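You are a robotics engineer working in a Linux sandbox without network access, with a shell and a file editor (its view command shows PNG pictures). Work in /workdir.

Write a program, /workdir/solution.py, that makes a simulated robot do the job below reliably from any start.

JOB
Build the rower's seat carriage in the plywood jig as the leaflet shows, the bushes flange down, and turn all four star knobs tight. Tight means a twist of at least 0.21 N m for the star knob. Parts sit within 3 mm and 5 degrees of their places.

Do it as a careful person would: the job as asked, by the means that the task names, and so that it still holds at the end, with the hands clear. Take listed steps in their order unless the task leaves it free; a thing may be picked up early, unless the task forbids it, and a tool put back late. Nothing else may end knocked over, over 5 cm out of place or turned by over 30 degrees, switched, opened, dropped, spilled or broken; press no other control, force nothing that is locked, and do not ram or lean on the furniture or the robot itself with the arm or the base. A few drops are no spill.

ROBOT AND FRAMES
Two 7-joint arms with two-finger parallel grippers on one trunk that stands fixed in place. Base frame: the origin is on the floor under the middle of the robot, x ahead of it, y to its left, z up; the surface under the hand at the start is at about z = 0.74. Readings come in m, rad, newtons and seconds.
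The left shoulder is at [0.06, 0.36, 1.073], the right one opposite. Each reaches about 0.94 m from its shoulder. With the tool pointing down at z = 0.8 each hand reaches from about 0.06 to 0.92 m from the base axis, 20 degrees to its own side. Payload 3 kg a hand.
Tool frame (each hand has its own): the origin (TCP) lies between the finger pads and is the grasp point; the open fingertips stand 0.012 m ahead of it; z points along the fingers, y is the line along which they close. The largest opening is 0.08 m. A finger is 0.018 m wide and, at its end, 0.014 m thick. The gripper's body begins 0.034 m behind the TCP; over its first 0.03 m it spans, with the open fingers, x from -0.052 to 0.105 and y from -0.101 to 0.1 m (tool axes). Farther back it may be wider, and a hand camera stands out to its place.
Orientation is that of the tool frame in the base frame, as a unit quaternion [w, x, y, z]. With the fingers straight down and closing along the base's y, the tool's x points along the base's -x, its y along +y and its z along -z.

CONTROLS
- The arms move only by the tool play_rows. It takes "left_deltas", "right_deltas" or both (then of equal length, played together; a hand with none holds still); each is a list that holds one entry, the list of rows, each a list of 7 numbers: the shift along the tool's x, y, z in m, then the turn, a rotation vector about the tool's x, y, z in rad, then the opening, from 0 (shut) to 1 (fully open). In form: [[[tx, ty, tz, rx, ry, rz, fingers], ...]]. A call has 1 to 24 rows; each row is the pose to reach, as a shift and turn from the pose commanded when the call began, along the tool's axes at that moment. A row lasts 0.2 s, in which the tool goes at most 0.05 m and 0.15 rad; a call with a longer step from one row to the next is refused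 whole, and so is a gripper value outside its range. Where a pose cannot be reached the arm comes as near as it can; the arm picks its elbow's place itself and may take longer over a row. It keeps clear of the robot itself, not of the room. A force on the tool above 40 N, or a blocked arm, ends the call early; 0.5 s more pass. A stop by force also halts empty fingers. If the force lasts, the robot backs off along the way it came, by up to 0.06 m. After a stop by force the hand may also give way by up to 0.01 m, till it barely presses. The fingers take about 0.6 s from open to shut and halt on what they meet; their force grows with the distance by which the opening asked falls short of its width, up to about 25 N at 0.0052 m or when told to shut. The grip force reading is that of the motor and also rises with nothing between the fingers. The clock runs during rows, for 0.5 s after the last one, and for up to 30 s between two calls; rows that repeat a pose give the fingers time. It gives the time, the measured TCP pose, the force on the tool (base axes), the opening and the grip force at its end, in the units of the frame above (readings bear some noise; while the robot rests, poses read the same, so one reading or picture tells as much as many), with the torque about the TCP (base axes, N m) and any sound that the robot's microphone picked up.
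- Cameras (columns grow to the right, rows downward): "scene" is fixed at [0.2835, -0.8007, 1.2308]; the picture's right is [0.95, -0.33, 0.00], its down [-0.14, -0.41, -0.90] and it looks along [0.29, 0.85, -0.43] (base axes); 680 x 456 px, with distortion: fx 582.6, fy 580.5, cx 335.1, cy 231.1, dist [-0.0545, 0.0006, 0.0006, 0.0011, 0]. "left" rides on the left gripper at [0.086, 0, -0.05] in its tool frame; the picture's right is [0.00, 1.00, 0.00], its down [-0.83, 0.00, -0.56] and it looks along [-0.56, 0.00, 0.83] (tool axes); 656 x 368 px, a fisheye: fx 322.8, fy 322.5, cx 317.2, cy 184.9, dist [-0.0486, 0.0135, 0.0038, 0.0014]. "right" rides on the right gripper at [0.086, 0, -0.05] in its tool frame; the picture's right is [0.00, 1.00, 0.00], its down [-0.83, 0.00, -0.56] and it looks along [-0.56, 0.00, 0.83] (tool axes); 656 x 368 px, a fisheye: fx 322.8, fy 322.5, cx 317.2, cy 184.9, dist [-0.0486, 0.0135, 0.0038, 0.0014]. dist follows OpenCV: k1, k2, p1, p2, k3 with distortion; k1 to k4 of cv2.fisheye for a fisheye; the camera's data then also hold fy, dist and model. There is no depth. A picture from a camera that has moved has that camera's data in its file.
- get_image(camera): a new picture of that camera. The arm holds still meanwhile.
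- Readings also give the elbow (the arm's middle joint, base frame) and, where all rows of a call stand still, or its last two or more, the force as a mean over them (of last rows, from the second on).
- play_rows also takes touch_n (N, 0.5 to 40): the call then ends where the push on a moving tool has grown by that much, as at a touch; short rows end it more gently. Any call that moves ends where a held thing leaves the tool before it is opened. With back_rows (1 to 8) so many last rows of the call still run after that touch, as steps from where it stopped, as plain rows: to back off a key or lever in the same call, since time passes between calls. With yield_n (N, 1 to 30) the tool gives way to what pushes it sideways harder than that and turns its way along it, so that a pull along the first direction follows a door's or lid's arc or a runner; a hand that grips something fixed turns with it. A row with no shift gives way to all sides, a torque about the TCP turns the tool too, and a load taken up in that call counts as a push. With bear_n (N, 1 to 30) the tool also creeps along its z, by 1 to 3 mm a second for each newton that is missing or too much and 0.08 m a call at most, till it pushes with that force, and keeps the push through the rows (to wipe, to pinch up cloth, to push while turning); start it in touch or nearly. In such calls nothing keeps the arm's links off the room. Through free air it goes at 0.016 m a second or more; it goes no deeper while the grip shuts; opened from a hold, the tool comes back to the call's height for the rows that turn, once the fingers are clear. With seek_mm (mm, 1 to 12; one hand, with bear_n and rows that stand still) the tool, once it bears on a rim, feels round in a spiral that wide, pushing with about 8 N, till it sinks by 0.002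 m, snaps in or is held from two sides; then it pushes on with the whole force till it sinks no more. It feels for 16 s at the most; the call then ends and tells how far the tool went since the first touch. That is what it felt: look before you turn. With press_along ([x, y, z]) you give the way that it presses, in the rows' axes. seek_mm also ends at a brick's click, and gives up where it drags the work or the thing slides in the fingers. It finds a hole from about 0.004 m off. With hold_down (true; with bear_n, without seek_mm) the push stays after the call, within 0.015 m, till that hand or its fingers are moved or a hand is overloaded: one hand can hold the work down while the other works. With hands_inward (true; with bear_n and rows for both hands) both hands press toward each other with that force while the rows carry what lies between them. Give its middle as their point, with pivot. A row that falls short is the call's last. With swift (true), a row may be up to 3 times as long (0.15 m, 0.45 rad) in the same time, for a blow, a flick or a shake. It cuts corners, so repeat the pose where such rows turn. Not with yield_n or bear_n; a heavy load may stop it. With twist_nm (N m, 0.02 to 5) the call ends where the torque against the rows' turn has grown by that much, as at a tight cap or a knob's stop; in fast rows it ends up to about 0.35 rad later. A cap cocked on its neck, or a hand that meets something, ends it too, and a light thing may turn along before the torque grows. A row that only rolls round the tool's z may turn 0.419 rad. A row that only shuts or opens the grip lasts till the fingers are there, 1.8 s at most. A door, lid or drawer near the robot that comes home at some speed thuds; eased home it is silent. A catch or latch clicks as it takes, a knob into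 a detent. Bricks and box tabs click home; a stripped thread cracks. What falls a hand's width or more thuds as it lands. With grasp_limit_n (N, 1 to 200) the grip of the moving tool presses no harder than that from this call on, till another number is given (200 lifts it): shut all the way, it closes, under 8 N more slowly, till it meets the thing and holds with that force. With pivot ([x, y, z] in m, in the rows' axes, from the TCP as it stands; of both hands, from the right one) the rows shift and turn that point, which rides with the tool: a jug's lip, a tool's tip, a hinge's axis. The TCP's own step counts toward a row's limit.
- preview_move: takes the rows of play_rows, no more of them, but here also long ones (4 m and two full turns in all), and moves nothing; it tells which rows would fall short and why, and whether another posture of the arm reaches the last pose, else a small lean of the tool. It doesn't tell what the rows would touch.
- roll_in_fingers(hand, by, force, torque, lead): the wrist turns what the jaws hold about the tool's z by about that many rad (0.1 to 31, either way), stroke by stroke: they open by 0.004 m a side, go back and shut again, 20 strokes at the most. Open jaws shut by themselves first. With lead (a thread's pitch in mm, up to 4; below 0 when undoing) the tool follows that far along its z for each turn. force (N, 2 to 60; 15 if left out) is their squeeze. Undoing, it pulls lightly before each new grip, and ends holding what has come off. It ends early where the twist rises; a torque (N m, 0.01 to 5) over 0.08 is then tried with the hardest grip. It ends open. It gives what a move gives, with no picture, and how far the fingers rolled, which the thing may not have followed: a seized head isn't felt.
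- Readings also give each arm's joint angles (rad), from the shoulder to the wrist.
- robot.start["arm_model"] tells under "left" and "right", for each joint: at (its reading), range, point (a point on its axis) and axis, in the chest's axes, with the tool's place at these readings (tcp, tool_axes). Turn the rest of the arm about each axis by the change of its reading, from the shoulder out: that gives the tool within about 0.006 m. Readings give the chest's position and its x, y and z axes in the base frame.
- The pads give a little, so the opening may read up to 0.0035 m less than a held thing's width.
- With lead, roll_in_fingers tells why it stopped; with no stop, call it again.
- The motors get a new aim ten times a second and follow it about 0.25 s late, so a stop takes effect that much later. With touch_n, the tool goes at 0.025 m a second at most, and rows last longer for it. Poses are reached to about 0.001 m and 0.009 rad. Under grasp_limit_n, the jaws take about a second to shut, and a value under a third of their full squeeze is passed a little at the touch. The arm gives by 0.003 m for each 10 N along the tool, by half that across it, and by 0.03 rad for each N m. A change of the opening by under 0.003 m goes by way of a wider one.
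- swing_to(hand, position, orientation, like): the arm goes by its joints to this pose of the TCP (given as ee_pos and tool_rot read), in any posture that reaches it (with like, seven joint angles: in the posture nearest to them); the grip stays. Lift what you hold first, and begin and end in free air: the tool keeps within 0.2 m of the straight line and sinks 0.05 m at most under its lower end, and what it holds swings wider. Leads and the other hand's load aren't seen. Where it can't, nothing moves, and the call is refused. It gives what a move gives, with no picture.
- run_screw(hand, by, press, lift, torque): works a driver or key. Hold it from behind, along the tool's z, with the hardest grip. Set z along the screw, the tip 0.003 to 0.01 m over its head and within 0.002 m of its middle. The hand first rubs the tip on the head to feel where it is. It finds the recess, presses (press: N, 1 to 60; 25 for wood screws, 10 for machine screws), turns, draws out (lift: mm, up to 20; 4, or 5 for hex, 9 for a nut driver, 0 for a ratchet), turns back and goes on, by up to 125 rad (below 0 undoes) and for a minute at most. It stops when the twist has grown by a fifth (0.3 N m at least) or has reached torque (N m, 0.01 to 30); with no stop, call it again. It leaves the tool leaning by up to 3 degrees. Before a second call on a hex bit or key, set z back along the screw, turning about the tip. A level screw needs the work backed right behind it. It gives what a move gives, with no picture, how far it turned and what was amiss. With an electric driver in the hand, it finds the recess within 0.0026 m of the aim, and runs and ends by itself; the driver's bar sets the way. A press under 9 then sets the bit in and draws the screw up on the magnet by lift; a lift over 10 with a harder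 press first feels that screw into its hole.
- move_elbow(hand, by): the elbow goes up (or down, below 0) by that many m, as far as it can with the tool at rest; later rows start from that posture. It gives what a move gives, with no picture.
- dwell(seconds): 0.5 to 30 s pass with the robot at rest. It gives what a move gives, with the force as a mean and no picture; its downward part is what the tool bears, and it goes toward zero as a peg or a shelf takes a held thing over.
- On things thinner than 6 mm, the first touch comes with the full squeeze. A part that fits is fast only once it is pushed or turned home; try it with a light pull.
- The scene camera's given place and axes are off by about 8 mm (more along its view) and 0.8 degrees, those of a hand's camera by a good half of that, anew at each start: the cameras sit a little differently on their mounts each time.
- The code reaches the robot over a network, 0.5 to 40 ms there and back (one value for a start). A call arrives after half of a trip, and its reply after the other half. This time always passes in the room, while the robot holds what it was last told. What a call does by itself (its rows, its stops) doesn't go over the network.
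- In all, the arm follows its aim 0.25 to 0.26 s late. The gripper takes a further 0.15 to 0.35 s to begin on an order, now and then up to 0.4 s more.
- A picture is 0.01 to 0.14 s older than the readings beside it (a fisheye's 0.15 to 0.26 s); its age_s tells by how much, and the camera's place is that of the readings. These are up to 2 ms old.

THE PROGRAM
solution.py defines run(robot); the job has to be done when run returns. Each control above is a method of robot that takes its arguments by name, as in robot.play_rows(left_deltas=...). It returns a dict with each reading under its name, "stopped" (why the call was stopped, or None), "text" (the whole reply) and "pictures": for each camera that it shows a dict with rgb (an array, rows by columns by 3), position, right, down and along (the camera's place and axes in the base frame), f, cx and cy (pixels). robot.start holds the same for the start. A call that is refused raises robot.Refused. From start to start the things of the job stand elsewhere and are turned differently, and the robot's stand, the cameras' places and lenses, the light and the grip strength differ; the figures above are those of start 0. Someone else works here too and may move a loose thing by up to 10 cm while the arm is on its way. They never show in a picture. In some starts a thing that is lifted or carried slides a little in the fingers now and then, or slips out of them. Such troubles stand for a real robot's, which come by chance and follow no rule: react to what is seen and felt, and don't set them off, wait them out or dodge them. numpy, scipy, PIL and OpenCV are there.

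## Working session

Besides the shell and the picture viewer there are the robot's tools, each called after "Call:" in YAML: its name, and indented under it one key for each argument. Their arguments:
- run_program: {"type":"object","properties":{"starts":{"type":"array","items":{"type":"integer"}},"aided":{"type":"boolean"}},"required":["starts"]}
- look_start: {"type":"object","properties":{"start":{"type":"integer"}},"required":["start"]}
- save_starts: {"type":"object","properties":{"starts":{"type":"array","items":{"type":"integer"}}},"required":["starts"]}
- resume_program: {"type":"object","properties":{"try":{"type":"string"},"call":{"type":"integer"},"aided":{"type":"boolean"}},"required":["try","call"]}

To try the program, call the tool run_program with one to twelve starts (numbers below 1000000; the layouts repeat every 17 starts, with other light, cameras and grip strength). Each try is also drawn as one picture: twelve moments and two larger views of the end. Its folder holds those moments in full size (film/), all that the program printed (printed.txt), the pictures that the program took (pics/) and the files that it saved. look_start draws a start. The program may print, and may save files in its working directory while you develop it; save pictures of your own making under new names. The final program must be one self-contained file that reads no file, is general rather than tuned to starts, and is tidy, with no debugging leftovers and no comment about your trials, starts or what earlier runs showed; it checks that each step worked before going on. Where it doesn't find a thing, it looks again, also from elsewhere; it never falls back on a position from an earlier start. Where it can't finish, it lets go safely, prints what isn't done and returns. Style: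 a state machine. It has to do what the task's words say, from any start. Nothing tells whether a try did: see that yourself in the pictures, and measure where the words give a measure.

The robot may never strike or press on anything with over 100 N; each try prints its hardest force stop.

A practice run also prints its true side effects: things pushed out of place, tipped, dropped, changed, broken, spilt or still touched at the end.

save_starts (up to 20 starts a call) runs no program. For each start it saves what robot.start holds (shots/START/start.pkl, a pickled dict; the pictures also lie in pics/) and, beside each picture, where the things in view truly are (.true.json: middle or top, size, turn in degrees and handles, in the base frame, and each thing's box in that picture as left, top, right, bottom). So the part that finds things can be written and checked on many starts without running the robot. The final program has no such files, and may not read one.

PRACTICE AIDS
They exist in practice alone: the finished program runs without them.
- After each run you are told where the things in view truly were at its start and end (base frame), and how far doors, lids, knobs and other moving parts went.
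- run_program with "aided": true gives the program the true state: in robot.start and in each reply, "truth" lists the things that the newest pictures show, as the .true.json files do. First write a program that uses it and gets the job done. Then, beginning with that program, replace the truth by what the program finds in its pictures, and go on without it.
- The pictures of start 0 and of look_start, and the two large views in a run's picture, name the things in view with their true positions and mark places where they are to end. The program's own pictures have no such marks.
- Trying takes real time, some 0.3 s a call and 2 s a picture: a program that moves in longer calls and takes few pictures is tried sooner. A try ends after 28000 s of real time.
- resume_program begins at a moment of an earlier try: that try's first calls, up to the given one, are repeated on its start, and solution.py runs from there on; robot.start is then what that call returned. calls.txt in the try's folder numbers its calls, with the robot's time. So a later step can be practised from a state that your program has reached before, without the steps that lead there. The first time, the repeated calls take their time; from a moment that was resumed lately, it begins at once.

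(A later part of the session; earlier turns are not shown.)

```bash
cd /workdir; cat src/m5_arm.py src/m6_plan.py
```

```text
# ---------------------------------------------------------------------------------------------
# Arms

class Kinematics:
    """One arm's chain of joints, to tell beforehand what it can reach and where its links go."""

    STRETCHED = 0.60
    MARGIN = 0.08

    def __init__(self, model, chest, side):
        self.side = side
        self.zero = np.array(model["at"])
        self.axes = unit(np.array(model["axis"])) @ chest.R.T
        self.points = chest.apply(np.array(model["point"]))
        self.tool = chest @ Pose(np.array(model["tcp"]), np.array(model["tool_axes"]).T)
        self.low, self.high = np.array(model["range"]).T + [[self.MARGIN], [-self.MARGIN]]
        self.low[3] = self.STRETCHED

    def forward(self, angles):
        """The tool's pose, and a point on each joint's axis with that axis."""
        R, p = np.eye(3), np.zeros(3)
        points, axes = np.empty((7, 3)), np.empty((7, 3))
        for i, change in enumerate(angles - self.zero):
            points[i], axes[i] = R @ self.points[i] + p, R @ self.axes[i]
            R = R @ turn(self.axes[i] * change)
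            p = points[i] - R @ self.points[i]
        return Pose(p, R) @ self.tool, points, axes

    def bearing(self, point):
        return np.arctan2(point[1] - self.points[0, 1], point[0] - self.points[0, 0])

    def yaw_and_lean(self, pose):
        """A tool orientation as a yaw, on the wrist's own branch, and a lean from straight down."""
        lean = swing(-Z, pose.R[:, 2])
        level = turn(-lean) @ pose.R @ DOWN
        middle = self.bearing(pose.p) + self.side * (self.low[6] + self.high[6]) / 2
        return wrap(np.arctan2(level[1, 0], level[0, 0]), middle), lean

    def solve(self, pose, angles=None):
        """Joint angles for the pose, from given ones or from the elbow-up posture, or None."""
        if np.linalg.norm(pose.backed(0.207).p - self.points[0]) > 0.81:
            return None
        if angles is None:
            bearing = self.bearing(pose.p)
            wrist = self.side * (self.yaw_and_lean(pose)[0] - bearing)
            angles = np.array([-self.side * bearing, 0.3, 0, 1.8, 0, 1.1, wrist])
        for _ in range(25):
            tool, points, axes = self.forward(angles)
            error = np.r_[pose.p - tool.p, 0.3 * cv2.Rodrigues(pose.R @ tool.R.T)[0].ravel()]
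            if np.linalg.norm(error) < 0.0005:
                return angles if np.all((self.low < angles) & (angles < self.high)) else None
            jacobian = np.vstack([np.cross(axes, tool.p - points).T, 0.3 * axes.T])
            step = jacobian.T @ np.linalg.solve(jacobian @ jacobian.T + 2e-4 * np.eye(6), error)
            angles = angles + step * min(1, 0.5 / np.abs(step).max())
        return None

    def links(self, angles):
        """Centres and radii of balls that hold the elbow, the forearm and the wrist."""
        tool, points, _ = self.forward(angles)
        forearm = np.linspace(points[3], points[5], 6)
        wrist = [(points[5] + points[6]) / 2, tool.backed(0.16).p, tool.backed(0.22).p]
        return np.vstack([forearm, wrist]), np.array([0.085] * 5 + [0.075, 0.06, 0.055, 0.06])

    def line(self, start, goal, step=0.04):
        """Evenly spaced poses from the start (left out) to the goal."""
        (yaw0, lean0), (yaw1, lean1) = self.yaw_and_lean(start), self.yaw_and_lean(goal)
        count = int(max(np.linalg.norm(goal.p - start.p) / step,
                        (abs(yaw1 - yaw0) + np.linalg.norm(lean1 - lean0)) / 0.14)) + 1
        return [Pose(start.p + share * (goal.p - start.p),
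                     turn(lean0 + share * (lean1 - lean0)) @ tool_down(yaw0 + share * (yaw1 - yaw0)))
                for share in np.arange(1, count + 1) / count]


class Arm:
    """One arm with its gripper and camera. Its load is the held part, posed in the tool's frame."""

    def __init__(self, robot, hand):
        self.robot, self.hand, self.reply = robot, hand, robot.start
        chest = Pose(np.array(self.reply["chest position"]), np.array(self.reply["chest axes"]).T)
        self.kinematics = Kinematics(self.reply["arm_model"][hand], chest, SIDE[hand])
        self.park = Pose(np.array([0.36, 0.36 * SIDE[hand], 1.05]), DOWN)
        self.camera = Camera()
        self.aim = self.pose
        self.asked = WIDEST
        self.load, self.load_width = None, 0.0

    @property
    def pose(self):
        w, *xyz = self.reply[f"{self.hand}_tool_rot"]
        return Pose(np.array(self.reply[f"{self.hand}_ee_pos"]), Rotation.from_quat([*xyz, w]).as_matrix())

    @property
    def angles(self):
        return np.array(self.reply[f"{self.hand}_joint angles"])

    @property
    def opening(self):
        return self.reply[f"{self.hand}_opening"]

    @property
    def holds_load(self):
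        return self.load is not None and abs(self.opening - self.load_width) < 0.0045

    def call(self, control, **arguments):
        """Runs a control, and returns why it stopped if it did."""
        try:
            self.reply = getattr(self.robot, control)(**arguments)
        except self.robot.Refused as refusal:
            raise Trouble(f"the robot refused {control}: {refusal}") from refusal
        return self.reply["stopped"] or ("out of reach" if "out of reach" in self.reply["text"] else None)

    def play(self, poses, **options):
        """Goes through the poses, and returns why it stopped short if it did."""
        for first in range(0, len(poses), 24):
            steps = [self.aim.inverse() @ pose for pose in poses[first:first + 24]]
            rows = [np.r_[step.p, turn_vector(step.R), self.asked / WIDEST].tolist() for step in steps]
            stop = self.call("play_rows", **{f"{self.hand}_deltas": [rows]}, **options)
            self.aim = self.pose if stop else self.aim @ steps[-1]
            if self.load and not self.holds_load:
                raise Trouble(f"the {self.load.kind.name} left the fingers")
            if stop:
                return stop
        return None

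    def move(self, *goals, step=0.04):
        """Goes in straight lines through free air."""
        poses = [pose for start, goal in zip((self.aim, *goals), goals)
                 for pose in self.kinematics.line(start, goal, step)]
        stop = self.play(poses)
        if stop:
            raise Trouble(f"the {self.hand} arm stopped on its way: {stop}")

    def feel(self, goal, force=4.0):
        """Goes slowly towards the goal until the tool touches something; tells whether it did."""
        return self.play(self.kinematics.line(self.aim, goal, 0.004), touch_n=force) is not None

    def seek(self):
        """Bears down on the load and feels round until it sinks in."""
        self.play([self.aim] * 4, bear_n=6, seek_mm=4, press_along=(-self.aim.R[2]).tolist())
        self.aim = self.pose

    def rest(self):
        self.call("dwell", seconds=0.5)

    def settle(self):
        """Takes out the error with which the joints came to rest."""
        goal = self.aim
        for _ in range(3):
            self.rest()
            error = self.pose.inverse() @ goal
            if np.linalg.norm(error.p) < 0.0005 and np.linalg.norm(turn_vector(error.R)) < 0.006:
                break
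            self.aim = goal @ Pose(-0.8 * error.p, turn(-0.8 * turn_vector(error.R)))
            self.move(goal)

    def open_to(self, width):
        self.load, self.asked = None, min(width, WIDEST)
        self.play([self.aim])

    def shut(self):
        self.asked = 0.0
        self.play([self.aim])

    def look(self):
        self.rest()
        picture = self.robot.get_image(camera=self.hand)["pictures"][self.hand]
        return View(picture, self.camera, self.pose.p, self.opening)
# ---------------------------------------------------------------------------------------------
# Planning

MARGINS = (0.012, 0.005, 0.002)
FINISHED_CARRIAGE = Shape(Solid(PLATE_OUTLINE, 0, 0.078, spacing=0.008),
                          *[Solid(circle(0.016, *at, corners=12), 0.078, 0.1, spacing=0.008) for at in STUDS])


def box(x0, x1, y0, y1, z0, z1):
    return Solid(rectangle(x0, x1, *sorted((y0, y1))), z0, z1, spacing=1.0)


WALLS = Shape(box(0.43, 0.6, -0.8, 0.8, -0.1, 1), box(-0.6, 0.6, 0.625, 0.8, -0.1, 1),
              box(-0.6, 0.6, -0.63, -0.9, -0.1, 0.05))
BODY_AND_OTHER_ARM = {hand: Shape(box(-0.2, 0.14, -0.2, 0.2, 0, 1.5),
                                  box(-0.1, 0.43, -0.26 * side, -0.5 * side, 1.03, 1.5))
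                      for hand, side in SIDE.items()}


@dataclass
class Pick:
    """Where an arm shuts its fingers on a thing, and how the thing then sits in the tool's frame."""
    arm: Arm
    thing: Thing
    tool: Pose
    load: Thing
    width: float
    opening: float
    for_mounting: bool


def hand_at(pose, opening):
    return Body(hand_shape(round(min(opening, WIDEST) * 1000)), pose)


def lowest(body):
    return body.pose.apply(body.shape.corners)[:, 2].min()


def carried(load, tool):
    return Thing.of(load.kind, tool @ load.pose)


def clear(body, obstacles, margin):
    return all(body.gap(obstacle, margin) >= margin for obstacle in obstacles)


class Planner:
    """Finds grips, places and routes that the arms can reach without touching anything."""

    def __init__(self, scene, arms):
        self.scene, self.arms = scene, arms

    def obstacles(self, arm, without=None):
        room = [Body(WALLS, self.scene.jig.pose)] if self.scene.jig else []
        return self.scene.others(without) + room + [Body(BODY_AND_OTHER_ARM[arm.hand], Pose(np.zeros(3)))]

    def reaches(self, arm, poses, angles=None):
        """Whether the arm can go through the poses with its links clear of all that is tall."""
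        tall = [body for body in self.obstacles(arm) if body.shape.radius > 0.1]
        for pose in poses:
            angles = arm.kinematics.solve(pose, angles)
            if angles is None:
                return False
            centres, radii = arm.kinematics.links(angles)
            if (centres[:, 2] - radii).min() < TABLE_Z + 0.01 \
                    or any((body.distance(centres) - radii).min() < 0.005 for body in tall):
                return False
        return True

    def route(self, arm, goal):
        """Waypoints that rise, cross at the lowest safe height and come down at the goal."""
        start, obstacles = arm.aim, self.obstacles(arm)
        opening = arm.opening if arm.load else WIDEST

        def safe(a, b, margin):
            bodies = (body for pose in arm.kinematics.line(a, b, 0.015)
                      for body in [hand_at(pose, opening)] + ([carried(arm.load, pose)] if arm.load else []))
            return all(lowest(body) > TABLE_Z + margin and clear(body, obstacles, margin) for body in bodies)

        for by_way_of, rise in product((None, (0.5, 0.15), (0.42, 0.3)), (0, 0.02, 0.04, 0.07, 0.1, 0.15)):
            height = max(start.p[2], goal.p[2]) + rise
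            stops = [pose.moved((height - pose.p[2]) * Z) for pose in (start, goal)]
            if by_way_of:
                stops[1:1] = [Pose(np.array([by_way_of[0], by_way_of[1] * SIDE[arm.hand], height]), pose.R)
                              for pose in (start, goal)]
            legs = list(zip([start, *stops], [*stops, goal]))
            if all(safe(a, b, 0.014) for a, b in legs[1:-1]) and safe(*legs[-1], 0.004) and self.reaches(
                    arm, [pose for leg in legs for pose in arm.kinematics.line(*leg)], arm.angles):
                return [b for a, b in legs if np.linalg.norm(a.p - b.p) + np.abs(a.R - b.R).max() > 1e-5]
        return None

    def vantages(self, arm, point, yaw, distance=0.23):
        """Tool poses from which the arm's camera has the point before it, the nearest to a yaw first."""
        for away, pitch in product((0, 0.6, -0.6, 1.3, -1.3, 2.2, -2.2), (0.25, 0, -0.3, 0.6)):
            R = tool_down(yaw + away, pitch)
            pose = Pose(point - R @ CAMERA_MOUNT.apply(distance * Z), R)
            if self.reaches(arm, [pose]) and clear(hand_at(pose, WIDEST), self.obstacles(arm), 0.02):
                yield pose

    @staticmethod
    def grips(thing, for_mounting):
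        """Tool poses with level jaws that take the thing without meeting its support, the most upright first."""
        kind, floor, grips = thing.kind, lowest(thing) + 0.002, []
        holds = [hold for hold in kind.holds if hold.mounts or not for_mounting]
        for symmetry, hold in product(kind.symmetries, holds):
            frame = thing.pose @ symmetry
            if abs((frame @ hold.tool).R[2, 1]) > 0.3:
                continue
            for pitch in (0,) if for_mounting else np.arange(-120, 121, 7.5) * FULL / 360:
                tool = frame @ hold.tool @ Pose(np.zeros(3), turn(pitch * Y))
                if tool.R[2, 2] < -0.5:
                    back = max(0, floor - lowest(hand_at(tool, hold.width))) / -tool.R[2, 2]
                    if back < (0.003 if for_mounting else 0.0095):
                        grips.append((tool.backed(back), frame, hold.width))
        return sorted(grips, key=lambda grip: grip[0].R[2, 2] + 0.003 * grip[0].R[0, 0])

    def picks(self, thing, for_mounting, extra=()):
        arms = sorted(self.arms, key=lambda arm: np.linalg.norm(arm.park.p - thing.middle))
        return self.workable(thing, self.grips(thing, for_mounting), arms, for_mounting, extra)

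    def workable(self, thing, grips, arms, for_mounting, extra=()):
        """The picks that the arms can make of some grips, the roomiest first."""
        for margin, arm in product(MARGINS, arms):
            obstacles = [*self.obstacles(arm, thing), *extra]
            for tool, frame, width in grips:
                opening = width + 0.008 + margin
                if all(clear(hand_at(tool.backed(back), opening), obstacles, margin) for back in (0, 0.025, 0.05)) \
                        and clear(hand_at(tool, opening), [thing], 0.002) \
                        and self.reaches(arm, [tool, tool.backed(0.06), tool.moved(0.06 * Z)]):
                    yield Pick(arm, thing, tool, Thing.of(thing.kind, tool.inverse() @ frame), width, opening,
                               for_mounting)

    def again(self, pick):
        """The same pick on the thing as it is now known, or None if that no longer works."""
        def change(tool):
            return np.linalg.norm(tool.p - pick.tool.p) + 0.1 * np.linalg.norm(turn_vector(tool.R.T @ pick.tool.R))

        grips = sorted(self.grips(pick.thing, pick.for_mounting), key=lambda grip: change(grip[0]))
        grips = [grip for grip in grips[:1] if change(grip[0]) < 0.03]
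        return next(self.workable(pick.thing, grips, [pick.arm], pick.for_mounting), None)

    def walled_in(self, thing, wall):
        return not any(clear(hand_at(tool, width + 0.016), [wall], 0.008) for tool, _, width in self.grips(thing, True))

    def mounting(self, arm, load, width, slots, favourite=None):
        """A slot and the tool's pose with the load seated in it, or None."""
        slots = sorted(slots, key=lambda slot: (slot is not favourite, -SIDE[arm.hand] * slot.place[1] - slot.place[0]))
        obstacles = self.obstacles(arm)
        for margin, slot in product(MARGINS[1:], slots):
            seats = [self.scene.jig.pose @ Pose(slot.place) @ symmetry @ load.pose.inverse()
                     for symmetry in load.kind.symmetries]
            for seat in sorted(seats, key=lambda seat: -np.trace(seat.R.T @ tool_down(-0.6 * SIDE[arm.hand]))):
                if seat.R[2, 2] < -0.97 and self.reaches(arm, [seat, seat.moved(0.09 * Z)]) \
                        and clear(hand_at(seat, width + 0.01), obstacles, margin):
                    return slot, seat
        return None

    def direct(self, thing, slots, extra=()):
        """A pick after which the same grip can mount the thing, or None."""
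        hopeless = set()
        for pick in self.picks(thing, True, extra=extra):
            grip = (pick.arm, *np.round(pick.load.pose.R.ravel(), 2))
            if grip not in hopeless and self.mounting(pick.arm, pick.load, pick.width, slots):
                return pick
            hopeless.add(grip)
        return None

    def free_spots(self, near, without):
        """Spots on the bare table before the robot, away from all else, the handiest first."""
        spots = np.array([[x, y, TABLE_Z] for x, y in product(np.arange(0.42, 0.76, 0.04), np.arange(-0.4, 0.41, 0.04))])
        room = np.min([thing.distance(spots + 0.01 * Z) for thing in self.scene.others(without)], axis=0)
        spots, room = spots[room > 0.045], room[room > 0.045]
        cost = (np.linalg.norm(spots[:, :2] - (0.52, 0), axis=1) + 0.4 * np.linalg.norm(spots - near, axis=1)
                - 4 * np.minimum(room, 0.12))
        chosen = []
        for spot in spots[cost.argsort()]:
            if all(np.linalg.norm(spot - other) > 0.06 for other in [near * (1, 1, 0) + TABLE_Z * Z, *chosen]):
                chosen.append(spot)
        return chosen[:16]

    def put_down(self, arm, load, width, up, spots, slots=None, without=None):
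        """A tool pose that stands the load on a spot, or None. With slots, it must then be mountable."""
        level = Thing.of(load.kind, Pose(np.zeros(3), turn(swing(up, Z))))
        stand = level.pose.moved(-level.middle * (1, 1, 0) - lowest(level) * Z)
        if lowest(hand_at(stand @ load.pose.inverse(), width + 0.014)) < 0.0015:
            return None
        obstacles = self.obstacles(arm, without)
        carriage = [Body(FINISHED_CARRIAGE, self.scene.jig.pose)] if load.kind is KNOB else []
        for spot in spots:
            poses = [Pose(spot, turn(yaw * Z)) @ stand for yaw in np.arange(16) * FULL / 16]
            trials = 0
            for pose in sorted(poses, key=lambda pose: -np.trace((pose @ load.pose.inverse()).R.T @ arm.aim.R)):
                tool, thing = pose @ load.pose.inverse(), Thing.of(load.kind, pose)
                if trials < 3 and clear(thing, obstacles, 0.02) \
                        and all(clear(hand_at(tool.backed(back), width + 0.014), obstacles, 0.012) for back in (0, 0.05)) \
                        and self.reaches(arm, [tool, tool.backed(0.05), tool.moved(0.1 * Z)]):
                    trials += 1
                    if slots is None or self.direct(thing, slots, carriage):
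                        return tool
        return None

    def detour(self, thing, slots):
        """A pick after which the thing can be put down in a better way or place, or None."""
        spots = self.free_spots(thing.middle, thing)
        picks = list(islice(self.picks(thing, False), 150))
        for up, wanted in [(Z, slots), *[(up, None) for up in thing.kind.stands]]:
            tried = set()
            for pick in picks:
                grip = (pick.arm, *np.round(pick.load.pose.R.ravel(), 1), *np.round(pick.load.pose.p, 2))
                if grip not in tried and self.put_down(pick.arm, pick.load, pick.width, up, spots, wanted, thing):
                    return pick
                tried.add(grip)
        return None
```

```bash
cd /workdir; cat src/m7_job.py; cat dev/t5.py dev/trace.py dev/build.py
```

```text
# ---------------------------------------------------------------------------------------------
# The job

TIGHTENING_TORQUE, PROOF_TORQUE = 0.32, 0.25
MOST_TROUBLES, MOST_PICKS = 30, 60


class Job:
    """The state machine. Each state is a method that returns the next one, or None at the end."""

    def __init__(self, robot):
        self.arms = [Arm(robot, hand) for hand in HANDS]
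        self.scene = Scene()
        self.planner = Planner(self.scene, self.arms)
        self.slots = leaflet_steps()
        self.pick = self.slot = None
        self.troubles = self.picks = self.surveys = self.misses = 0

    def run(self):
        state = self.find_jig
        while state:
            try:
                state = state()
            except Trouble as trouble:
                print(f"In {state.__name__}: {trouble}.")
                self.troubles += 1
                state = self.recover if self.troubles < MOST_TROUBLES else self.finish

    # Helpers

    def open_slots(self, kind=None):
        """The empty slots of a kind, or else of the step that is due."""
        empty = [slot for slot in self.slots if not slot.filled]
        return [slot for slot in empty if slot.kind is (kind or empty[0].kind)]

    def travel(self, arm, goal):
        """Takes an arm to a pose, after the other one has made way."""
        if arm is not self.arm:
            self.travel(self.arm, self.arm.park)
            self.arm = arm
        route = self.planner.route(arm, goal)
        if route is None:
            raise Trouble(f"the {arm.hand} arm has no clear way to {goal.p.round(3)}")
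        arm.move(*route)

    def view_of(self, arm, point, yaw=0.0, distance=0.23):
        """A list with one view of the point, or an empty one if the arm can't get there."""
        for pose in islice(self.planner.vantages(arm, point, yaw, distance), 3):
            if arm is not self.arm or self.planner.route(arm, pose):
                self.travel(arm, pose)
                return [arm.look()]
        return []

    def measure_load(self):
        """Looks how the part sits in the fingers, in case it has slid."""
        arm = self.arm
        view = arm.look()
        part = carried(arm.load, view.tool)
        fit(part, [view], [0.003, 0.0003, 0.003, 0.005, 0.08, 0.01], reaches=(12, 8, 5, 3, 2, 1.5), axes=view.tool.R)
        seen = view.tool.inverse() @ part.pose
        TRACE('load', (seen.apply(part.shape.middle) - arm.load.middle) * 1000, turn_vector(seen.R @ arm.load.pose.R.T), match(part, [view]))
        slid = np.linalg.norm(seen.apply(part.shape.corners) - arm.load.pose.apply(part.shape.corners), axis=1).max()
        if slid > 0.002:
            arm.load.pose = seen

    # States

    def find_jig(self):
        """Looks for the jig from one place after another."""
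        left, right = self.arms
        for arm in (right, left):
            arm.move(arm.park)
        for x, y in ((0.62, 0.04), (0.62, 0.16), (0.62, -0.08), (0.72, 0.04), (0.52, 0.04)):
            views = self.view_of(left, np.array([x, y, TABLE_Z]), distance=0.32)
            spots = tiles((x, y), 0.18, 0.24)
            self.scene.search(JIG, JIG.rests, [(tile, views) for tile in spots], views, LIKELY)
            if self.scene.jig:
                return self.calibrate
        raise Trouble("the jig is not to be seen")

    def calibrate(self):
        """Finds how each camera sits on its mount, and the jig's exact place, from views all round it."""
        jig = self.scene.jig
        for arm in self.arms:
            side, views = SIDE[arm.hand], []
            for yaw, pitch, x, y in ((0, 0.3, 0, 0), (0, 0, -0.02, 0.09), (0, 0, -0.02, -0.07), (0, -0.25, 0, 0),
                                     (0.8, 0.1, -0.02, 0.02), (-0.8, 0.1, 0, 0), (-1.6, 0, 0, 0),
                                     (-1.6, 0.1, -0.09, 0), (-2.4, 0.3, 0, 0), (-3.1, 0.35, 0, 0)):
                R = tool_down(side * yaw, pitch)
                pose = Pose(jig.pose.p + (x, side * y, 0.025) - R @ CAMERA_MOUNT.apply(0.225 * Z), R)
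                if self.planner.reaches(arm, [pose]):
                    self.travel(arm, pose)
                    views.append(arm.look())
            fit(jig, views, [0.01, 0.01, 0.001, 1e-4, 1e-4, 0.05], reaches=(20, 14, 10, 6, 4, 3, 2, 2, 1.5, 1.5),
                camera=arm.camera)
            TRACE('jig', jig.pose.p, turn_vector(jig.pose.R), match(jig, views))
            if match(jig, views)[0] < LIKELY:
                self.scene.things.clear()
                raise Trouble("the jig doesn't look the same from all sides")
        return self.survey

    def survey(self):
        """Looks over the whole table, each time from somewhat other places."""
        centre, views = self.scene.jig.pose.p, []
        shift = 0.03 * np.array([-(self.surveys % 2), (self.surveys + 1) % 3 - 1, 0])
        self.surveys += 1
        for arm in sorted(self.arms, key=lambda arm: arm is not self.arm):
            for row, y in enumerate((0.09, 0.27, 0.43)):
                for x in (0.07, -0.1, -0.27)[::(-1) ** row]:
                    poses = (Pose(centre + shift + (x - back, SIDE[arm.hand] * y, 0.25), tool_down(0, pitch))
                             for pitch, back in ((0.25, 0), (0.1, 0.03), (0, 0.06), (0, 0.1)))
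                    pose = next((pose for pose in poses if self.planner.reaches(arm, [pose])), None)
                    if pose:
                        self.travel(arm, pose)
                        views.append(arm.look())
        self.scene.update(views, centre + 0.015 * X, 0.36, 0.555)
        TRACE('survey', [(t.kind.name, t.middle.round(3).tolist(), round(t.score, 2)) for t in self.scene.things if t.score < 0.55 or t.pose.R[2, 2] < 0.9999], 'missing', [k.name for k in FIXTURES + PARTS if self.scene.missing(k)])
        return self.choose

    def choose(self):
        """Decides which thing to pick next."""
        if all(slot.filled for slot in self.slots) or self.picks >= MOST_PICKS:
            return self.finish
        slots = self.open_slots()
        self.pick = self.rescue() or self.next_pick(self.scene.loose(slots[0].kind), slots)
        if self.pick:
            return self.approach
        print(f"No {slots[0].kind.name} can be picked; looking again.")
        self.misses += 1
        return self.survey if self.misses < 4 else self.finish

    def rescue(self):
        """A pick that moves a knob away while the carriage doesn't wall it in yet."""
        carriage = Body(FINISHED_CARRIAGE, self.scene.jig.pose)
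        for knob in self.scene.loose(KNOB) if self.open_slots(COVER) else ():
            if carriage.gap(knob, 0.06) < 0.06 and self.planner.walled_in(knob, carriage):
                pick = self.planner.detour(knob, self.open_slots(KNOB))
                if pick:
                    return pick
        return None

    def next_pick(self, things, slots):
        """A pick that mounts one of the things, else one that sets it up again or clears its neighbourhood."""
        things = sorted(things, key=lambda thing: np.linalg.norm(thing.middle - self.arm.aim.p))
        neighbours = [other for thing in things for kind in PARTS for other in self.scene.loose(kind)
                      if other not in things and thing.gap(other, 0.08) < 0.08]
        picks = chain((self.planner.direct(thing, slots) for thing in things),
                      (self.planner.detour(thing, self.open_slots(thing.kind)) for thing in things + neighbours))
        return next(filter(None, picks), None)

    def approach(self):
        """Looks at the chosen thing from close by, and plans again with what shows."""
        arm, thing, tool = self.pick.arm, self.pick.thing, self.pick.tool
        self.picks += 1
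        yaw = arm.kinematics.yaw_and_lean(tool)[0]
        views = self.view_of(arm, thing.anchor, yaw + 0.7 * np.sign(-0.8 * SIDE[arm.hand] - yaw))
        self.travel(arm, tool.backed(0.06))
        views.append(arm.look())
        self.scene.update(views, thing.middle, 0.15, 0.15)
        if thing not in self.scene.things or thing.score < LIKELY:
            print(f"The {thing.kind.name} is no longer where it was.")
            return self.survey if self.scene.missing(thing.kind) else self.choose
        self.pick = self.planner.again(self.pick)
        return self.grasp if self.pick else self.choose

    def grasp(self):
        """Takes the thing and lifts it off the table."""
        pick, arm = self.pick, self.arm
        arm.open_to(pick.opening)
        arm.move(pick.tool.backed(0.05))
        if arm.feel(pick.tool):
            raise Trouble(f"the hand met something on its way to the {pick.thing.kind.name}")
        arm.settle()
        error = (arm.pose.inverse() @ pick.tool).p * (1, 0, 1)
        arm.shut()
        TRACE('grasp', pick.thing.kind.name, pick.thing.middle, pick.thing.score, arm.hand, arm.kinematics.yaw_and_lean(pick.tool), error * 1000, arm.opening)
        if abs(arm.opening - pick.width) > 0.004:
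            raise Trouble(f"the fingers shut to {arm.opening:.3f} m, not on the {pick.thing.kind.name}")
        self.scene.things.remove(pick.thing)
        arm.load, arm.load_width = Thing.of(pick.load.kind, pick.load.pose.moved(error)), arm.opening
        arm.move(arm.aim.moved(0.03 * Z), step=0.01)
        return self.mount

    def mount(self):
        """Carries the part to its slot and lowers it home."""
        arm, slots = self.arm, self.open_slots()
        for height in (0.022, 0.004):
            plan = arm.load.kind is slots[0].kind and self.planner.mounting(arm, arm.load, arm.load_width, slots, self.slot)
            if not plan:
                self.slot = None
                return self.set_down
            self.slot, seat = plan
            if height > 0.01:
                self.travel(arm, seat.moved((STUD_TOP - self.slot.place[2] + height) * Z))
                self.measure_load()
        arm.move(seat.moved((STUD_TOP - self.slot.place[2] + 0.01) * Z), step=0.01)
        if arm.feel(seat.moved((self.slot.entry + 0.004) * Z)):
            raise Trouble(f"the {arm.load.kind.name} met something above its place")
        arm.settle()
        arm.feel(seat.moved(-0.004 * Z))
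        TRACE('felt', (arm.pose.p - seat.p) * 1000)
        if arm.load.kind is KNOB or arm.pose.p[2] - seat.p[2] > 0.0015:
            arm.seek()
            TRACE('sought', (arm.pose.p - seat.p) * 1000)
        if arm.load.kind is KNOB:
            if abs(arm.pose.p[2] - seat.p[2] - 0.005) > 0.003:
                raise Trouble("the knob doesn't sit on its stud")
            return self.tighten
        if arm.pose.p[2] - seat.p[2] > 0.003:
            raise Trouble(f"the {arm.load.kind.name} doesn't go home")
        arm.open_to(arm.load_width + 0.01)
        return self.inspect

    def tighten(self):
        """Screws the knob down, and proves it tight with a twist."""
        arm, rolled = self.arm, 0.0
        arm.load = None
        for _ in range(5):
            arm.call("roll_in_fingers", hand=arm.hand, by=31, force=15, torque=TIGHTENING_TORQUE, lead=THREAD_PITCH * 1000)
            TRACE('roll', arm.pose.p, [l for l in arm.reply['text'].split('\n') if l.startswith(('fingers', 'str', 'stop'))])
            arm.aim, arm.asked = arm.pose, arm.opening
            if "twist" in arm.reply["text"]:
                break
        before = arm.pose
        arm.shut()
        stop = arm.play([arm.aim @ Pose(np.zeros(3), turn(0.02 * i * Z)) for i in range(1, 16)], twist_nm=PROOF_TORQUE)
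        TRACE('proof', stop, turn_vector(before.R.T @ arm.pose.R), arm.reply[arm.hand + '_ft_torque'], arm.opening)
        arm.open_to(0.04)
        if not stop:
            raise Trouble("the knob doesn't get tight")
        return self.inspect

    def inspect(self):
        """Draws back from the slot and looks whether the part sits in it."""
        arm, slot = self.arm, self.slot
        arm.move(arm.aim.moved((self.scene.jig.pose.p[2] + 0.13 - arm.aim.p[2]) * Z), step=0.015)
        arm.open_to(WIDEST)
        views = [arm.look()]
        part = self.scene.at_slot(slot, views)
        TRACE('inspect', slot.kind.name, (part.pose.p - self.scene.jig.pose.apply(slot.place)) * 1000, part.score)
        self.slot = None
        if part.score < FAINT:
            print(f"The {slot.kind.name} is not in its place.")
            return self.survey
        slot.filled = part.mounted = abs(part.pose.p[2] - self.scene.jig.pose.apply(slot.place)[2]) < 0.003
        self.scene.things.append(part)
        return self.choose

    def set_down(self):
        """Stands the held part on a free spot, as fit for mounting as the grip allows."""
        arm, kind = self.arm, self.arm.load.kind
        self.measure_load()
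        spots = self.planner.free_spots(arm.aim.p, None)
        tools = (self.planner.put_down(arm, arm.load, arm.load_width, up, spots, slots)
                 for up, slots in [(Z, self.open_slots(kind)), *[(up, None) for up in kind.stands]])
        tool = next(filter(None, tools), None) or self.pick.tool
        TRACE('set down', kind.name, tool.p, arm.kinematics.yaw_and_lean(tool))
        self.travel(arm, tool.moved(0.03 * Z))
        arm.feel(tool.moved(-0.012 * Z), 3)
        TRACE('touched', (arm.pose.p - tool.p) * 1000)
        self.scene.things.append(carried(arm.load, arm.pose))
        arm.open_to(arm.load_width + 0.014)
        arm.move(arm.aim.backed(0.05), step=0.01)
        arm.open_to(WIDEST)
        self.scene.update([arm.look()], self.scene.things[-1].middle, 0.06, 0.06)
        return self.choose

    def recover(self):
        """Gets the hand clear after a trouble, and takes up the work from what it finds."""
        arm = self.arm
        if not self.scene.jig:
            return self.find_jig
        if not arm.holds_load:
            arm.open_to(max(arm.opening, arm.load_width) + 0.008)
        arm.feel(arm.aim.moved(max(0.0, TABLE_Z + 0.16 - arm.aim.p[2]) * Z), 15)
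        if arm.load:
            self.slot = None
            return self.set_down
        arm.open_to(WIDEST)
        return self.inspect if self.slot else self.survey

    def finish(self):
        """Takes the hands away and reports."""
        self.travel(self.arm, self.arm.park)
        undone = [slot.kind.name for slot in self.slots if not slot.filled]
        print("Not mounted: " + ", ".join(undone) + "." if undone else "The seat carriage is built.")


def run(robot):
    Job(robot).run()
from util import *
class Rb:
    class Refused(Exception): pass
KINDS={k.name:k for k in FIXTURES+PARTS}
def mk(n):
    rb=Rb(); rb.start=pickle.load(open(f'/workdir/shots/{n}/start.pkl','rb')); job=Job(rb)
    job.scene.things=[Thing.of(KINDS[k],Pose(p,R)) for k,p,R in pickle.load(open(f'scene_{n}.pkl','rb'))]
    for a in job.arms: tele(a,a.park)
    return job
def tele(a,P):
    a.reply=dict(a.reply); q=a.kinematics.solve(P); a.aim=P
    if q is not None: a.reply[a.hand+'_joint angles']=q
def go(job,a,P,tag,out):
    r=job.planner.route(a,P)
    if r is None: out.append(f'NOROUTE:{tag}')
    elif len(r)>3: out.append(f'via:{tag}')
    tele(a,P)
def play(job):
    out=[]
    for it in range(30):
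        if all(s.filled for s in job.slots): break
        t=time.time(); slots=job.open_slots(); p=job.rescue(); res=bool(p); p=p or job.next_pick(job.scene.loose(slots[0].kind),slots)
        if not p: out.append('STUCK '+slots[0].kind.name); break
        a=p.arm
        if a is not job.arm: go(job,job.arm,job.arm.park,'park',out); job.arm=a
        yaw=a.kinematics.yaw_and_lean(p.tool)[0]; v=next(job.planner.vantages(a,p.thing.anchor,yaw+0.7*np.sign(-0.8*SIDE[a.hand]-yaw)),None)
        if v is None: out.append('novantage')
        else: go(job,a,v,'vantage',out)
        go(job,a,p.tool.backed(0.06),'hover',out)
        if not job.planner.again(p): out.append('AGAINFAIL')
        job.scene.things.remove(p.thing); a.load=p.load; a.reply=dict(a.reply); a.reply[a.hand+'_opening']=p.width; tele(a,p.tool.moved(0.03*Z))
        k=p.thing.kind; m=k is slots[0].kind and job.planner.mounting(a,a.load,p.width,slots); mg=round((p.opening-p.width-0.008)*1000)
        if m:
            slot,seat=m; go(job,a,seat.moved((STUD_TOP-slot.place[2]+0.022)*Z),'mount',out); th=carried(a.load,seat); th.mounted=slot.filled=True; a.load=None; job.scene.things.append(th); tele(a,seat.moved((0.87-seat.p[2])*Z))
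            out.append(k.name.split()[0][:2]+a.hand[0].upper()+(str(mg) if mg<12 else '')+('' if p.for_mounting else '*'))
        else:
            spots=job.planner.free_spots(a.aim.p,None)
            tool=next(filter(None,(job.planner.put_down(a,a.load,p.width,up,spots,sl) for up,sl in [(Z,job.open_slots(k)),*[(up,None) for up in k.stands]])),None)
            if tool is None: out.append('NOPUT'); break
            go(job,a,tool.moved(0.03*Z),'put',out); th=carried(a.load,tool); a.load=None; job.scene.things.append(th); tele(a,tool.backed(0.05))
            out.append(f"[{'rescue ' if res else ''}{k.name} {a.hand} m{mg} {p.thing.middle[:2].round(2)} tilt {np.degrees(np.arccos(-p.tool.R[2,2])):.0f}->{np.degrees(np.arccos(-tool.R[2,2])):.0f} at {th.middle[:2].round(2)} up {th.pose.R[2,2]:.1f} {time.time()-t:.0f}s]")
    return out
if __name__=='__main__':
    for n in sys.argv[1:]:
        t=time.time(); out=play(mk(n)); print(n,f'{time.time()-t:.0f}s',' '.join(out),flush=True)
import time,pickle
np.set_printoptions(precision=4,suppress=True,linewidth=200)
_T0=time.time(); _LOG=[]; _STATE={}
def TRACE(*a):
    def f(x):
        if isinstance(x,np.ndarray): return str(np.round(x,1 if np.abs(x).max()>3 else 3))
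        if isinstance(x,float): return f'{x:.4g}'
        if isinstance(x,tuple): return '('+' '.join(map(f,x))+')'
        return str(x)
    print(f'[{time.time()-_T0:4.0f} v{len(_LOG)}]',*map(f,a),flush=True)
_look=Arm.look
def _look2(self):
    self.rest()
    r=self.robot.get_image(camera=self.hand); d=dict(r['pictures'][self.hand]); p=self.pose
    import inspect
    d.update(name=inspect.stack()[1].function,cam=self.hand,tool=(p.p,p.R),opening=self.opening,truth=r.get('truth'),err=(self.camera.error.p,self.camera.error.R),
             load=(self.load.kind.name,self.load.pose.p,self.load.pose.R) if self.load else None,q=self.angles,
             things=[(t.kind.name,t.pose.p,t.pose.R,t.mounted,t.score) for t in _STATE['job'].scene.things])
    _LOG.append(d)
    return View(r['pictures'][self.hand],self.camera,p.p,self.opening)
Arm.look=_look2
def run(robot):
    job=_STATE['job']=Job(robot)
    try: job.run()
    finally:
        TRACE('end',job.arm.reply['clock'],'troubles',job.troubles,'picks',job.picks)
        pickle.dump(_LOG,open('log.pkl','wb'))
import sys,glob
def build(files,out):
    open(out,'w').write('\n\n'.join(open(f).read() for f in files))
if __name__=='__main__':
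    build(sys.argv[2:],sys.argv[1])
```

```bash
cd /workdir; cat src/m3_vision.py src/m4_scene.py
```

```text
# ---------------------------------------------------------------------------------------------
# Seeing

CAMERA_MOUNT = Pose(np.array([0.086, 0.0, -0.05]), turn(-0.5934 * Y) @ turn(QUARTER * Z))


class Camera:
    """A hand camera: how it sits on its mount, and which colour it gives the grey table."""

    def __init__(self):
        self.error = Pose(np.zeros(3))
        self.greys = []

    def grey(self, rgb):
        if len(self.greys) < 5:
            pixels = rgb[8:280:4, 60:-60:4].reshape(-1, 3)
            brightness = pixels.mean(1)
            plain = np.ptp(pixels, axis=1) < 0.25 * brightness
            plain &= brightness > 0.6 * np.median(brightness)
            self.greys.append(np.median(pixels[plain] if plain.sum() > 100 else pixels, axis=0))
        return np.median(self.greys, axis=0).astype(np.float32)


class View:
    """One picture of a hand camera, with the maps that the matching reads."""

    def __init__(self, picture, camera, tcp, opening):
        self.camera = camera
        axes = np.array([picture["right"], picture["down"], picture["along"]]).T
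        axes = Rotation.from_matrix(axes).as_matrix()
        self.tool = Pose(tcp, axes @ CAMERA_MOUNT.R.T)
        self.hand = Body(hand_shape(round(opening * 1000)), self.tool)
        self.focal = np.array([picture["f"], picture["fy"]])
        self.centre = np.array([picture["cx"], picture["cy"]])
        self.distortion = np.array(picture["dist"])
        rgb = picture["rgb"].astype(np.float32)
        self.colour = cv2.GaussianBlur(rgb / camera.grey(rgb), (0, 0), 0.7)

    @property
    def pose(self):
        return self.tool @ CAMERA_MOUNT @ self.camera.error

    def project(self, points, pose=None):
        local = (pose or self.pose).local(points)
        across = np.hypot(local[..., 0], local[..., 1]) + 1e-12
        angle = np.minimum(np.arctan2(across, local[..., 2]), 1.4)
        square, k = angle * angle, self.distortion
        bent = angle * (1 + square * (k[0] + square * (k[1] + square * (k[2] + square * k[3]))))
        return local[..., :2] * (bent / across)[..., None] * self.focal + self.centre

    def linearise(self, points):
        """Pixels of the points, and how they move with each axis of the base frame."""
        pixels = self.project(points + 1e-4 * np.vstack([np.zeros(3), np.eye(3)])[:, None])
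        return pixels[0], (pixels[1:] - pixels[0]).transpose(1, 2, 0) * 1e4

    @staticmethod
    def read(image, pixels):
        columns = np.clip(pixels[..., 0] + 0.5, 0, image.shape[1] - 1).astype(np.intp)
        rows = np.clip(pixels[..., 1] + 0.5, 0, image.shape[0] - 1).astype(np.intp)
        return image[rows, columns]

    @cached_property
    def usable(self):
        """The pixels inside the lens's circle and off the fingers."""
        mask = np.zeros(self.colour.shape[:2], np.uint8)
        cv2.circle(mask, tuple(map(int, self.centre)), int(1.0 * self.focal[0]), 1, -1)
        for finger in self.hand.shape.solids[:4]:
            pixels = self.project(self.tool.apply(finger.corners)).astype(np.int32)
            cv2.fillConvexPoly(mask, cv2.convexHull(pixels), 0)
        return cv2.erode(mask, np.ones((7, 7), np.uint8), borderValue=0) > 0

    @cached_property
    def grain(self):
        """Each pixel's edge direction as a complex number of twice its angle, 1 long if sharp."""
        dx, dy = (cv2.Sobel(self.colour, -1, a, 1 - a, scale=0.125) for a in (1, 0))
        xx, yy, xy = (cv2.GaussianBlur(product.mean(2), (0, 0), 0.7)
                      for product in (dx * dx, dy * dy, dx * dy))
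        floor = 0.012 ** 2 + 3 * np.median(xx + yy)
        return ((xx - yy + 2j * xy) / (xx + yy + floor) * self.usable).astype(np.complex64)

    @cached_property
    def coarse_grain(self):
        wide = cv2.GaussianBlur(self.grain.real, (0, 0), 3) + 1j * cv2.GaussianBlur(self.grain.imag, (0, 0), 3)
        return wide / np.maximum(np.abs(wide), 0.4)

    @cached_property
    def paints(self):
        """Each pixel's paints, as bits."""
        red, green, blue = np.moveaxis(self.colour + 0.03, 2, 0)
        level = (red + green + blue) / 3
        is_red = (red > 1.7 * green) & (red > 1.5 * blue)
        is_blue = (blue > 1.7 * red) & (blue > 0.25)
        black = (level < 0.66) & (red < 1.35 * blue) & (blue < 1.6 * red)
        wood = (red > 1.5 * blue) & ~is_red
        pale = (level > 0.3) & ~(is_red | is_blue)
        near_edge = cv2.dilate((np.abs(self.grain) > 0.5).astype(np.uint8), np.ones((17, 17), np.uint8)) > 0
        grey = pale & ~wood
        return (RED * is_red + BLUE * is_blue + BLACK * black + WOOD * wood + PALE * pale + GREY * grey
                + NEAR_EDGE * near_edge + BARE * (grey & ~near_edge)).astype(np.uint8)

    def painted(self, points, paints):
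        """Which points are in view, and which of those show their paint."""
        pixels = self.project(points)
        shown = self.read(self.usable, pixels)
        return shown, shown & (self.read(self.paints, pixels) & paints == paints)

    def hidden(self, points, bodies):
        """Which points lie behind one of the bodies."""
        eye = self.pose.p
        hidden = np.zeros(len(points), bool)
        rays = unit(points - eye)
        for body in bodies:
            offset = body.middle - eye
            near = np.flatnonzero(offset @ offset - (rays @ offset) ** 2 < (body.shape.radius + 0.002) ** 2)
            if len(near):
                hidden[near] |= body.shape.hides(body.pose.local(points[near]), body.pose.local(eye), 0.0005)
        return hidden

    def outline(self, body, others=()):
        """The body's edges as this view should show them, or None if too little shows."""
        points, tangents, weights = body.shape.edges_seen(body.pose.local(self.pose.p))
        points, tangents = body.pose.apply(points), tangents @ body.pose.R.T
        pixels, slopes = self.linearise(points)
        along = np.einsum("nij,nj->ni", slopes, tangents)
        weights = weights * np.linalg.norm(along, axis=1) / np.linalg.norm(slopes, axis=(1, 2))
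        shown = self.read(self.usable, pixels) & ~self.hidden(points, others)
        share = weights[shown].sum() / (weights.sum() + 1e-9)
        if share < 0.3:
            return None
        return Outline(points[shown], pixels[shown], slopes[shown], unit(along[shown, ::-1] * [1, -1]),
                       weights[shown] / weights[shown].sum(), share)

    def edge_offsets(self, outline, reach):
        """For each point of an outline, the way in pixels to the edge across it, and its strength."""
        steps = np.arange(-reach - 1, reach + 1.1, 0.5)
        pixels = (outline.pixels[:, None] + steps[:, None] * outline.normals[:, None]).astype(np.float32)
        profile = cv2.remap(self.colour, pixels[..., 0], pixels[..., 1], cv2.INTER_LINEAR)
        slope = np.sqrt(((profile[:, 2:] - profile[:, :-2]) ** 2).mean(2))
        before, here, after = slope[:, :-2], slope[:, 1:-1], slope[:, 2:]
        strength = here ** 2 / (here ** 2 + 0.02 ** 2) * ((here >= before) & (here > after))
        best = (strength * here ** 0.3 * np.exp(-0.5 * (steps[2:-2] / (0.7 * reach)) ** 2)).argmax(1)
        before, here, after, strength = (a[np.arange(len(best)), best] for a in (before, here, after, strength))
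        fraction = np.clip((before - after) / (2 * np.minimum(before - 2 * here + after, -1e-9)), -0.5, 0.5)
        return steps[2:-2][best] + 0.5 * fraction, strength


@dataclass
class Outline:
    points: np.ndarray
    pixels: np.ndarray
    slopes: np.ndarray
    normals: np.ndarray
    weights: np.ndarray
    share: float

    def agreement(self, grain, shifts):
        """How well the picture's edges follow the outline, for each shift of the body."""
        pixels = self.pixels + np.einsum("nij,sj->sni", self.slopes, shifts, optimize=True)
        expected = self.weights * (self.normals[:, 0] - 1j * self.normals[:, 1]) ** 2
        return (View.read(grain, pixels) @ expected).real


def paint_share(views, points, paints):
    """The share of the sightings of a set of points (the last axis but one) that show their paint."""
    shown, right = np.sum([view.painted(points, paints) for view in views], axis=(0, -1))
    return right / np.maximum(shown, 1)


def match(thing, views, others=(), shifts=np.zeros((1, 3)), coarse=False):
    """A score up to 1 for the thing at each shift from its pose, by its edges and its paints."""
    total, weight = np.zeros(len(shifts)), 0.0
    points = thing.pose.apply(thing.kind.swatch)
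    for view in views:
        outline = view.outline(thing, others)
        if outline is None:
            continue
        score = outline.agreement(view.coarse_grain if coarse else view.grain, shifts)
        if len(shifts) == 1:
            free = ~view.hidden(points, others)
            shown, right = view.painted(points[free] + shifts, thing.kind.paints[free])
            score = score * min(1, 0.2 + 1.2 * (right.sum() + 0.1) / (shown.sum() + 0.1))
        total += outline.share ** 2 * score
        weight += outline.share ** 2
    return total / max(weight, 0.4)


def fit(body, views, freedom, others=(), reaches=(5, 3, 2, 1.5), axes=np.eye(3), camera=None):
    """Moves the body, and the camera on its mount if given, till the edges meet the pictures'.

    The freedom is how far the body is expected to be off: three shifts and three turns about its
    middle, along the axes.
    """
    stiffness = np.diag(1 / np.r_[freedom, np.repeat([0.005, 0.01], 3) if camera else np.full(6, 1e-9)] ** 2)
    moved = np.zeros(12)
    for reach in reaches:
        rows, offsets, weights = [], [], []
        for view in views:
            outline = view.outline(body, others)
            if outline is None:
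                continue
            offset, strength = view.edge_offsets(outline, reach)
            pull = np.einsum("ni,nij->nj", outline.normals, outline.slopes)
            eye = view.pose
            rows.append(np.hstack([pull @ axes, np.cross(outline.points - body.middle, pull) @ axes,
                                   -pull @ eye.R, -np.cross(outline.points - eye.p, pull) @ eye.R]))
            offsets.append(offset)
            weights.append(strength * outline.weights * len(offset))
        if not rows:
            return
        rows, offsets, weights = np.vstack(rows), np.concatenate(offsets), np.concatenate(weights)
        step = np.zeros(12)
        for scale in (reach, 0.5 * reach, 0.3 * reach, 0.3 * reach):
            robust = weights / (1 + ((offsets - rows @ step) / scale) ** 2) ** 2
            step = np.linalg.solve(rows.T @ (rows * robust[:, None]) + stiffness,
                                   rows.T @ (robust * offsets) - stiffness @ moved)
        moved += step
        body.pose = body.pose.turned(axes @ step[3:6], body.middle).moved(axes @ step[:3])
        if camera:
            camera.error = camera.error @ Pose(step[6:9], turn(step[9:]))


def best_views(views, points, count):
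    """For each point, the views that show it from nearest by."""
    remoteness = np.full((len(points), len(views)), np.inf)
    for i, view in enumerate(views):
        pixels = view.project(points)
        off_centre = (((pixels - view.centre) / view.focal) ** 2).sum(1)
        distance = np.linalg.norm(view.pose.p - points, axis=1) * (1 + 0.4 * off_centre)
        remoteness[:, i] = np.where(view.read(view.usable, pixels), distance, np.inf)
    return [[views[i] for i in row.argsort()[:count] if row[i] < 0.7] for row in remoteness]
# ---------------------------------------------------------------------------------------------
# What stands where

TILE = 0.03
SURE, LIKELY, FAINT = 0.5, 0.3, 0.15


def tiles(centre, half_x, half_y):
    xs, ys = (np.arange(-half, half + TILE / 2, TILE) for half in (half_x, half_y))
    return np.array([[centre[0] + x, centre[1] + y, TABLE_Z] for x, y in product(xs, ys)])


class Scene:
    """All that has been seen on the table, and the search for what is still missing."""

    def __init__(self):
        self.things = []

    def of_kind(self, kind):
        return [thing for thing in self.things if thing.kind is kind]

    def missing(self, kind):
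        return len(self.of_kind(kind)) < kind.count

    def loose(self, kind):
        return [thing for thing in self.of_kind(kind) if not thing.mounted]

    @property
    def jig(self):
        return next(iter(self.of_kind(JIG)), None)

    def others(self, thing):
        return [other for other in self.things if other is not thing]

    def support(self, spots):
        """The spots, raised to the top of the board or plate on which they lie."""
        spots = spots.copy()
        for thing in self.things:
            if thing.kind in (JIG, PEG_BOARD, PLATE_REST, COVER) \
                    and np.linalg.norm(thing.middle - spots[0]) < 0.25:
                for solid in thing.shape.solids[:2 if thing.kind is JIG else 1]:
                    local = thing.pose.local(spots)
                    local[:, 2] = solid.z1
                    over = solid.distance(local) < 0.001
                    spots[over, 2] = np.maximum(spots[over, 2], thing.pose.apply(local[over])[:, 2])
        return spots

    def guesses(self, kind, rests, area):
        """The best pose for the kind on each tile that shows its paints."""
        steps = np.linspace(-TILE / 2, TILE / 2, 6 if kind.large else 15, endpoint=False)
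        pattern = np.array([[x, y, 0] for x, y in product(steps, repeat=2)])
        spacing = (0.008 if kind.large else 0.005) / kind.shape.radius
        for rest in rests:
            poses = [kind.resting(rest, yaw, np.zeros(3))
                     for yaw in np.linspace(0, rest.period, int(rest.period / spacing) + 1, endpoint=False)]
            swatches = np.array([pose.apply(kind.swatch) for pose in poses])
            for tile, views in area:
                spots = tile + pattern if kind in FIXTURES else self.support(tile + pattern)
                spots = spots[paint_share(views, spots[:, None] + swatches[0, :1], kind.paints[:1]) >= 0.5]
                for other in self.things:
                    if len(spots) and np.linalg.norm(other.middle - tile) < other.shape.radius + TILE:
                        spots = spots[other.distance(spots + swatches[0, 0] + 0.003 * Z) > 0.002]
                if not len(spots):
                    continue
                found = []
                for pose, share in zip(poses, paint_share(views, spots[:, None] + swatches[:, None], kind.paints)):
                    guess, shifts = Thing.of(kind, pose.moved(tile)), spots[share >= 0.75] - tile
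                    if len(shifts):
                        shifts = shifts[match(guess, views[:2], (), shifts, kind.large) > FAINT]
                    if len(shifts):
                        scores = match(guess, views, (), shifts, kind.large)
                        found.append(Thing(kind.shape, guess.pose.moved(shifts[scores.argmax()]), kind, scores.max()))
                if found:
                    yield max(found, key=lambda guess: guess.score)

    def measure(self, thing, views, reaches=(5, 3, 2, 1.5)):
        """Fits the thing to the views and scores it; it counts as level unless plainly tilted."""
        others = self.others(thing)
        views = best_views(views, thing.anchor[None], 6)[0]
        level = thing.kind in FIXTURES or thing.pose.R[2, 2] > 0.99999
        fit(thing, views, [0.004, 0.004, 1e-5, 1e-5, 1e-5, 0.1], others, reaches)
        thing.score = match(thing, views, others)[0]
        if thing.kind in FIXTURES:
            return
        for spin in (0, 0.35, -0.35) if thing.kind is KNOB and not level else (0,):
            free = Thing.of(thing.kind, thing.pose @ Pose(np.zeros(3), turn(spin * Z)))
            fit(free, views, [0.004, 0.004, 0.004, 0.15, 0.15, 0.15], others, reaches)
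            score = match(free, views, others)[0]
            if score > thing.score + 0.07 * level:
                thing.pose, thing.score = free.pose, score

    def add(self, thing):
        """Takes the thing in if one of its kind is missing and its room is free."""
        if self.missing(thing.kind) and all(thing.gap(other) > -0.003 for other in self.things):
            self.things.append(thing)

    def search(self, kind, rests, area, views, least):
        chosen = []
        for guess in sorted(self.guesses(kind, rests, area), key=lambda guess: -guess.score):
            alike = any(np.linalg.norm(guess.middle - other.middle) < 0.008
                        and guess.pose.R[:, 2] @ other.pose.R[:, 2] > 0.95 for other in chosen)
            if not alike and len(chosen) < 4 + 2 * kind.count:
                chosen.append(guess)
        for guess in chosen:
            self.measure(guess, views, (12, 8, 5, 3, 2, 1.5) if kind.large else (4, 3, 2, 1.5))
        for guess in sorted(chosen, key=lambda guess: -guess.score):
            if guess.score > least:
                self.add(guess)

    def find(self, views, spots, doubtful):
        """Searches the tiles for all that is missing, first for what plainly stands upright."""
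        area = [(tile, seen) for tile, seen in zip(spots, best_views(views, spots + 0.02 * Z, 4)) if seen]
        for kind in filter(self.missing, FIXTURES + PARTS):
            self.search(kind, kind.rests[:1], area, views, SURE)
        for thing in doubtful:
            if thing.score > LIKELY:
                self.add(thing)
        for kind in filter(self.missing, PARTS):
            self.search(kind, kind.rests, area, views, LIKELY)
        for thing in doubtful:
            if FAINT < thing.score <= LIKELY:
                self.add(thing)

    def update(self, views, centre, half_x, half_y):
        """Measures the loose things in an area anew, and searches it for those that are gone."""
        doubtful = []
        for thing in list(self.things):
            inside = np.all(np.abs(thing.middle - centre)[:2] < (half_x + 0.03, half_y + 0.03))
            if inside and thing.kind is not JIG and not thing.mounted and self.shown(thing, views):
                self.measure(thing, views)
                if thing.score < SURE:
                    self.things.remove(thing)
                    doubtful.append(thing)
        self.find(views, tiles(centre, half_x, half_y), doubtful)

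    def shown(self, thing, views):
        outlines = [view.outline(thing, self.others(thing)) for view in best_views(views, thing.anchor[None], 6)[0]]
        return sum(outline.share ** 2 for outline in outlines if outline) > 0.6

    def at_slot(self, slot, views):
        """What best fits the views as a part on the slot's stud or dowels, at any height."""
        place = self.jig.pose @ Pose(slot.place)
        shifts = np.outer(np.arange(-0.002, slot.entry, 0.001), Z)
        parts = []
        for yaw in np.arange(0, FULL / 6, 0.15) if slot.kind is KNOB else (0,):
            part = Thing.of(slot.kind, place @ Pose(np.zeros(3), turn(yaw * Z)))
            part.pose = part.pose.moved(shifts[match(part, views, self.things, shifts).argmax()])
            fit(part, views, [0.0003, 0.0003, 0.002, 1e-5, 1e-5, 0.1], self.things)
            part.score = match(part, views, self.things)[0]
            parts.append(part)
        return max(parts, key=lambda part: part.score)
```

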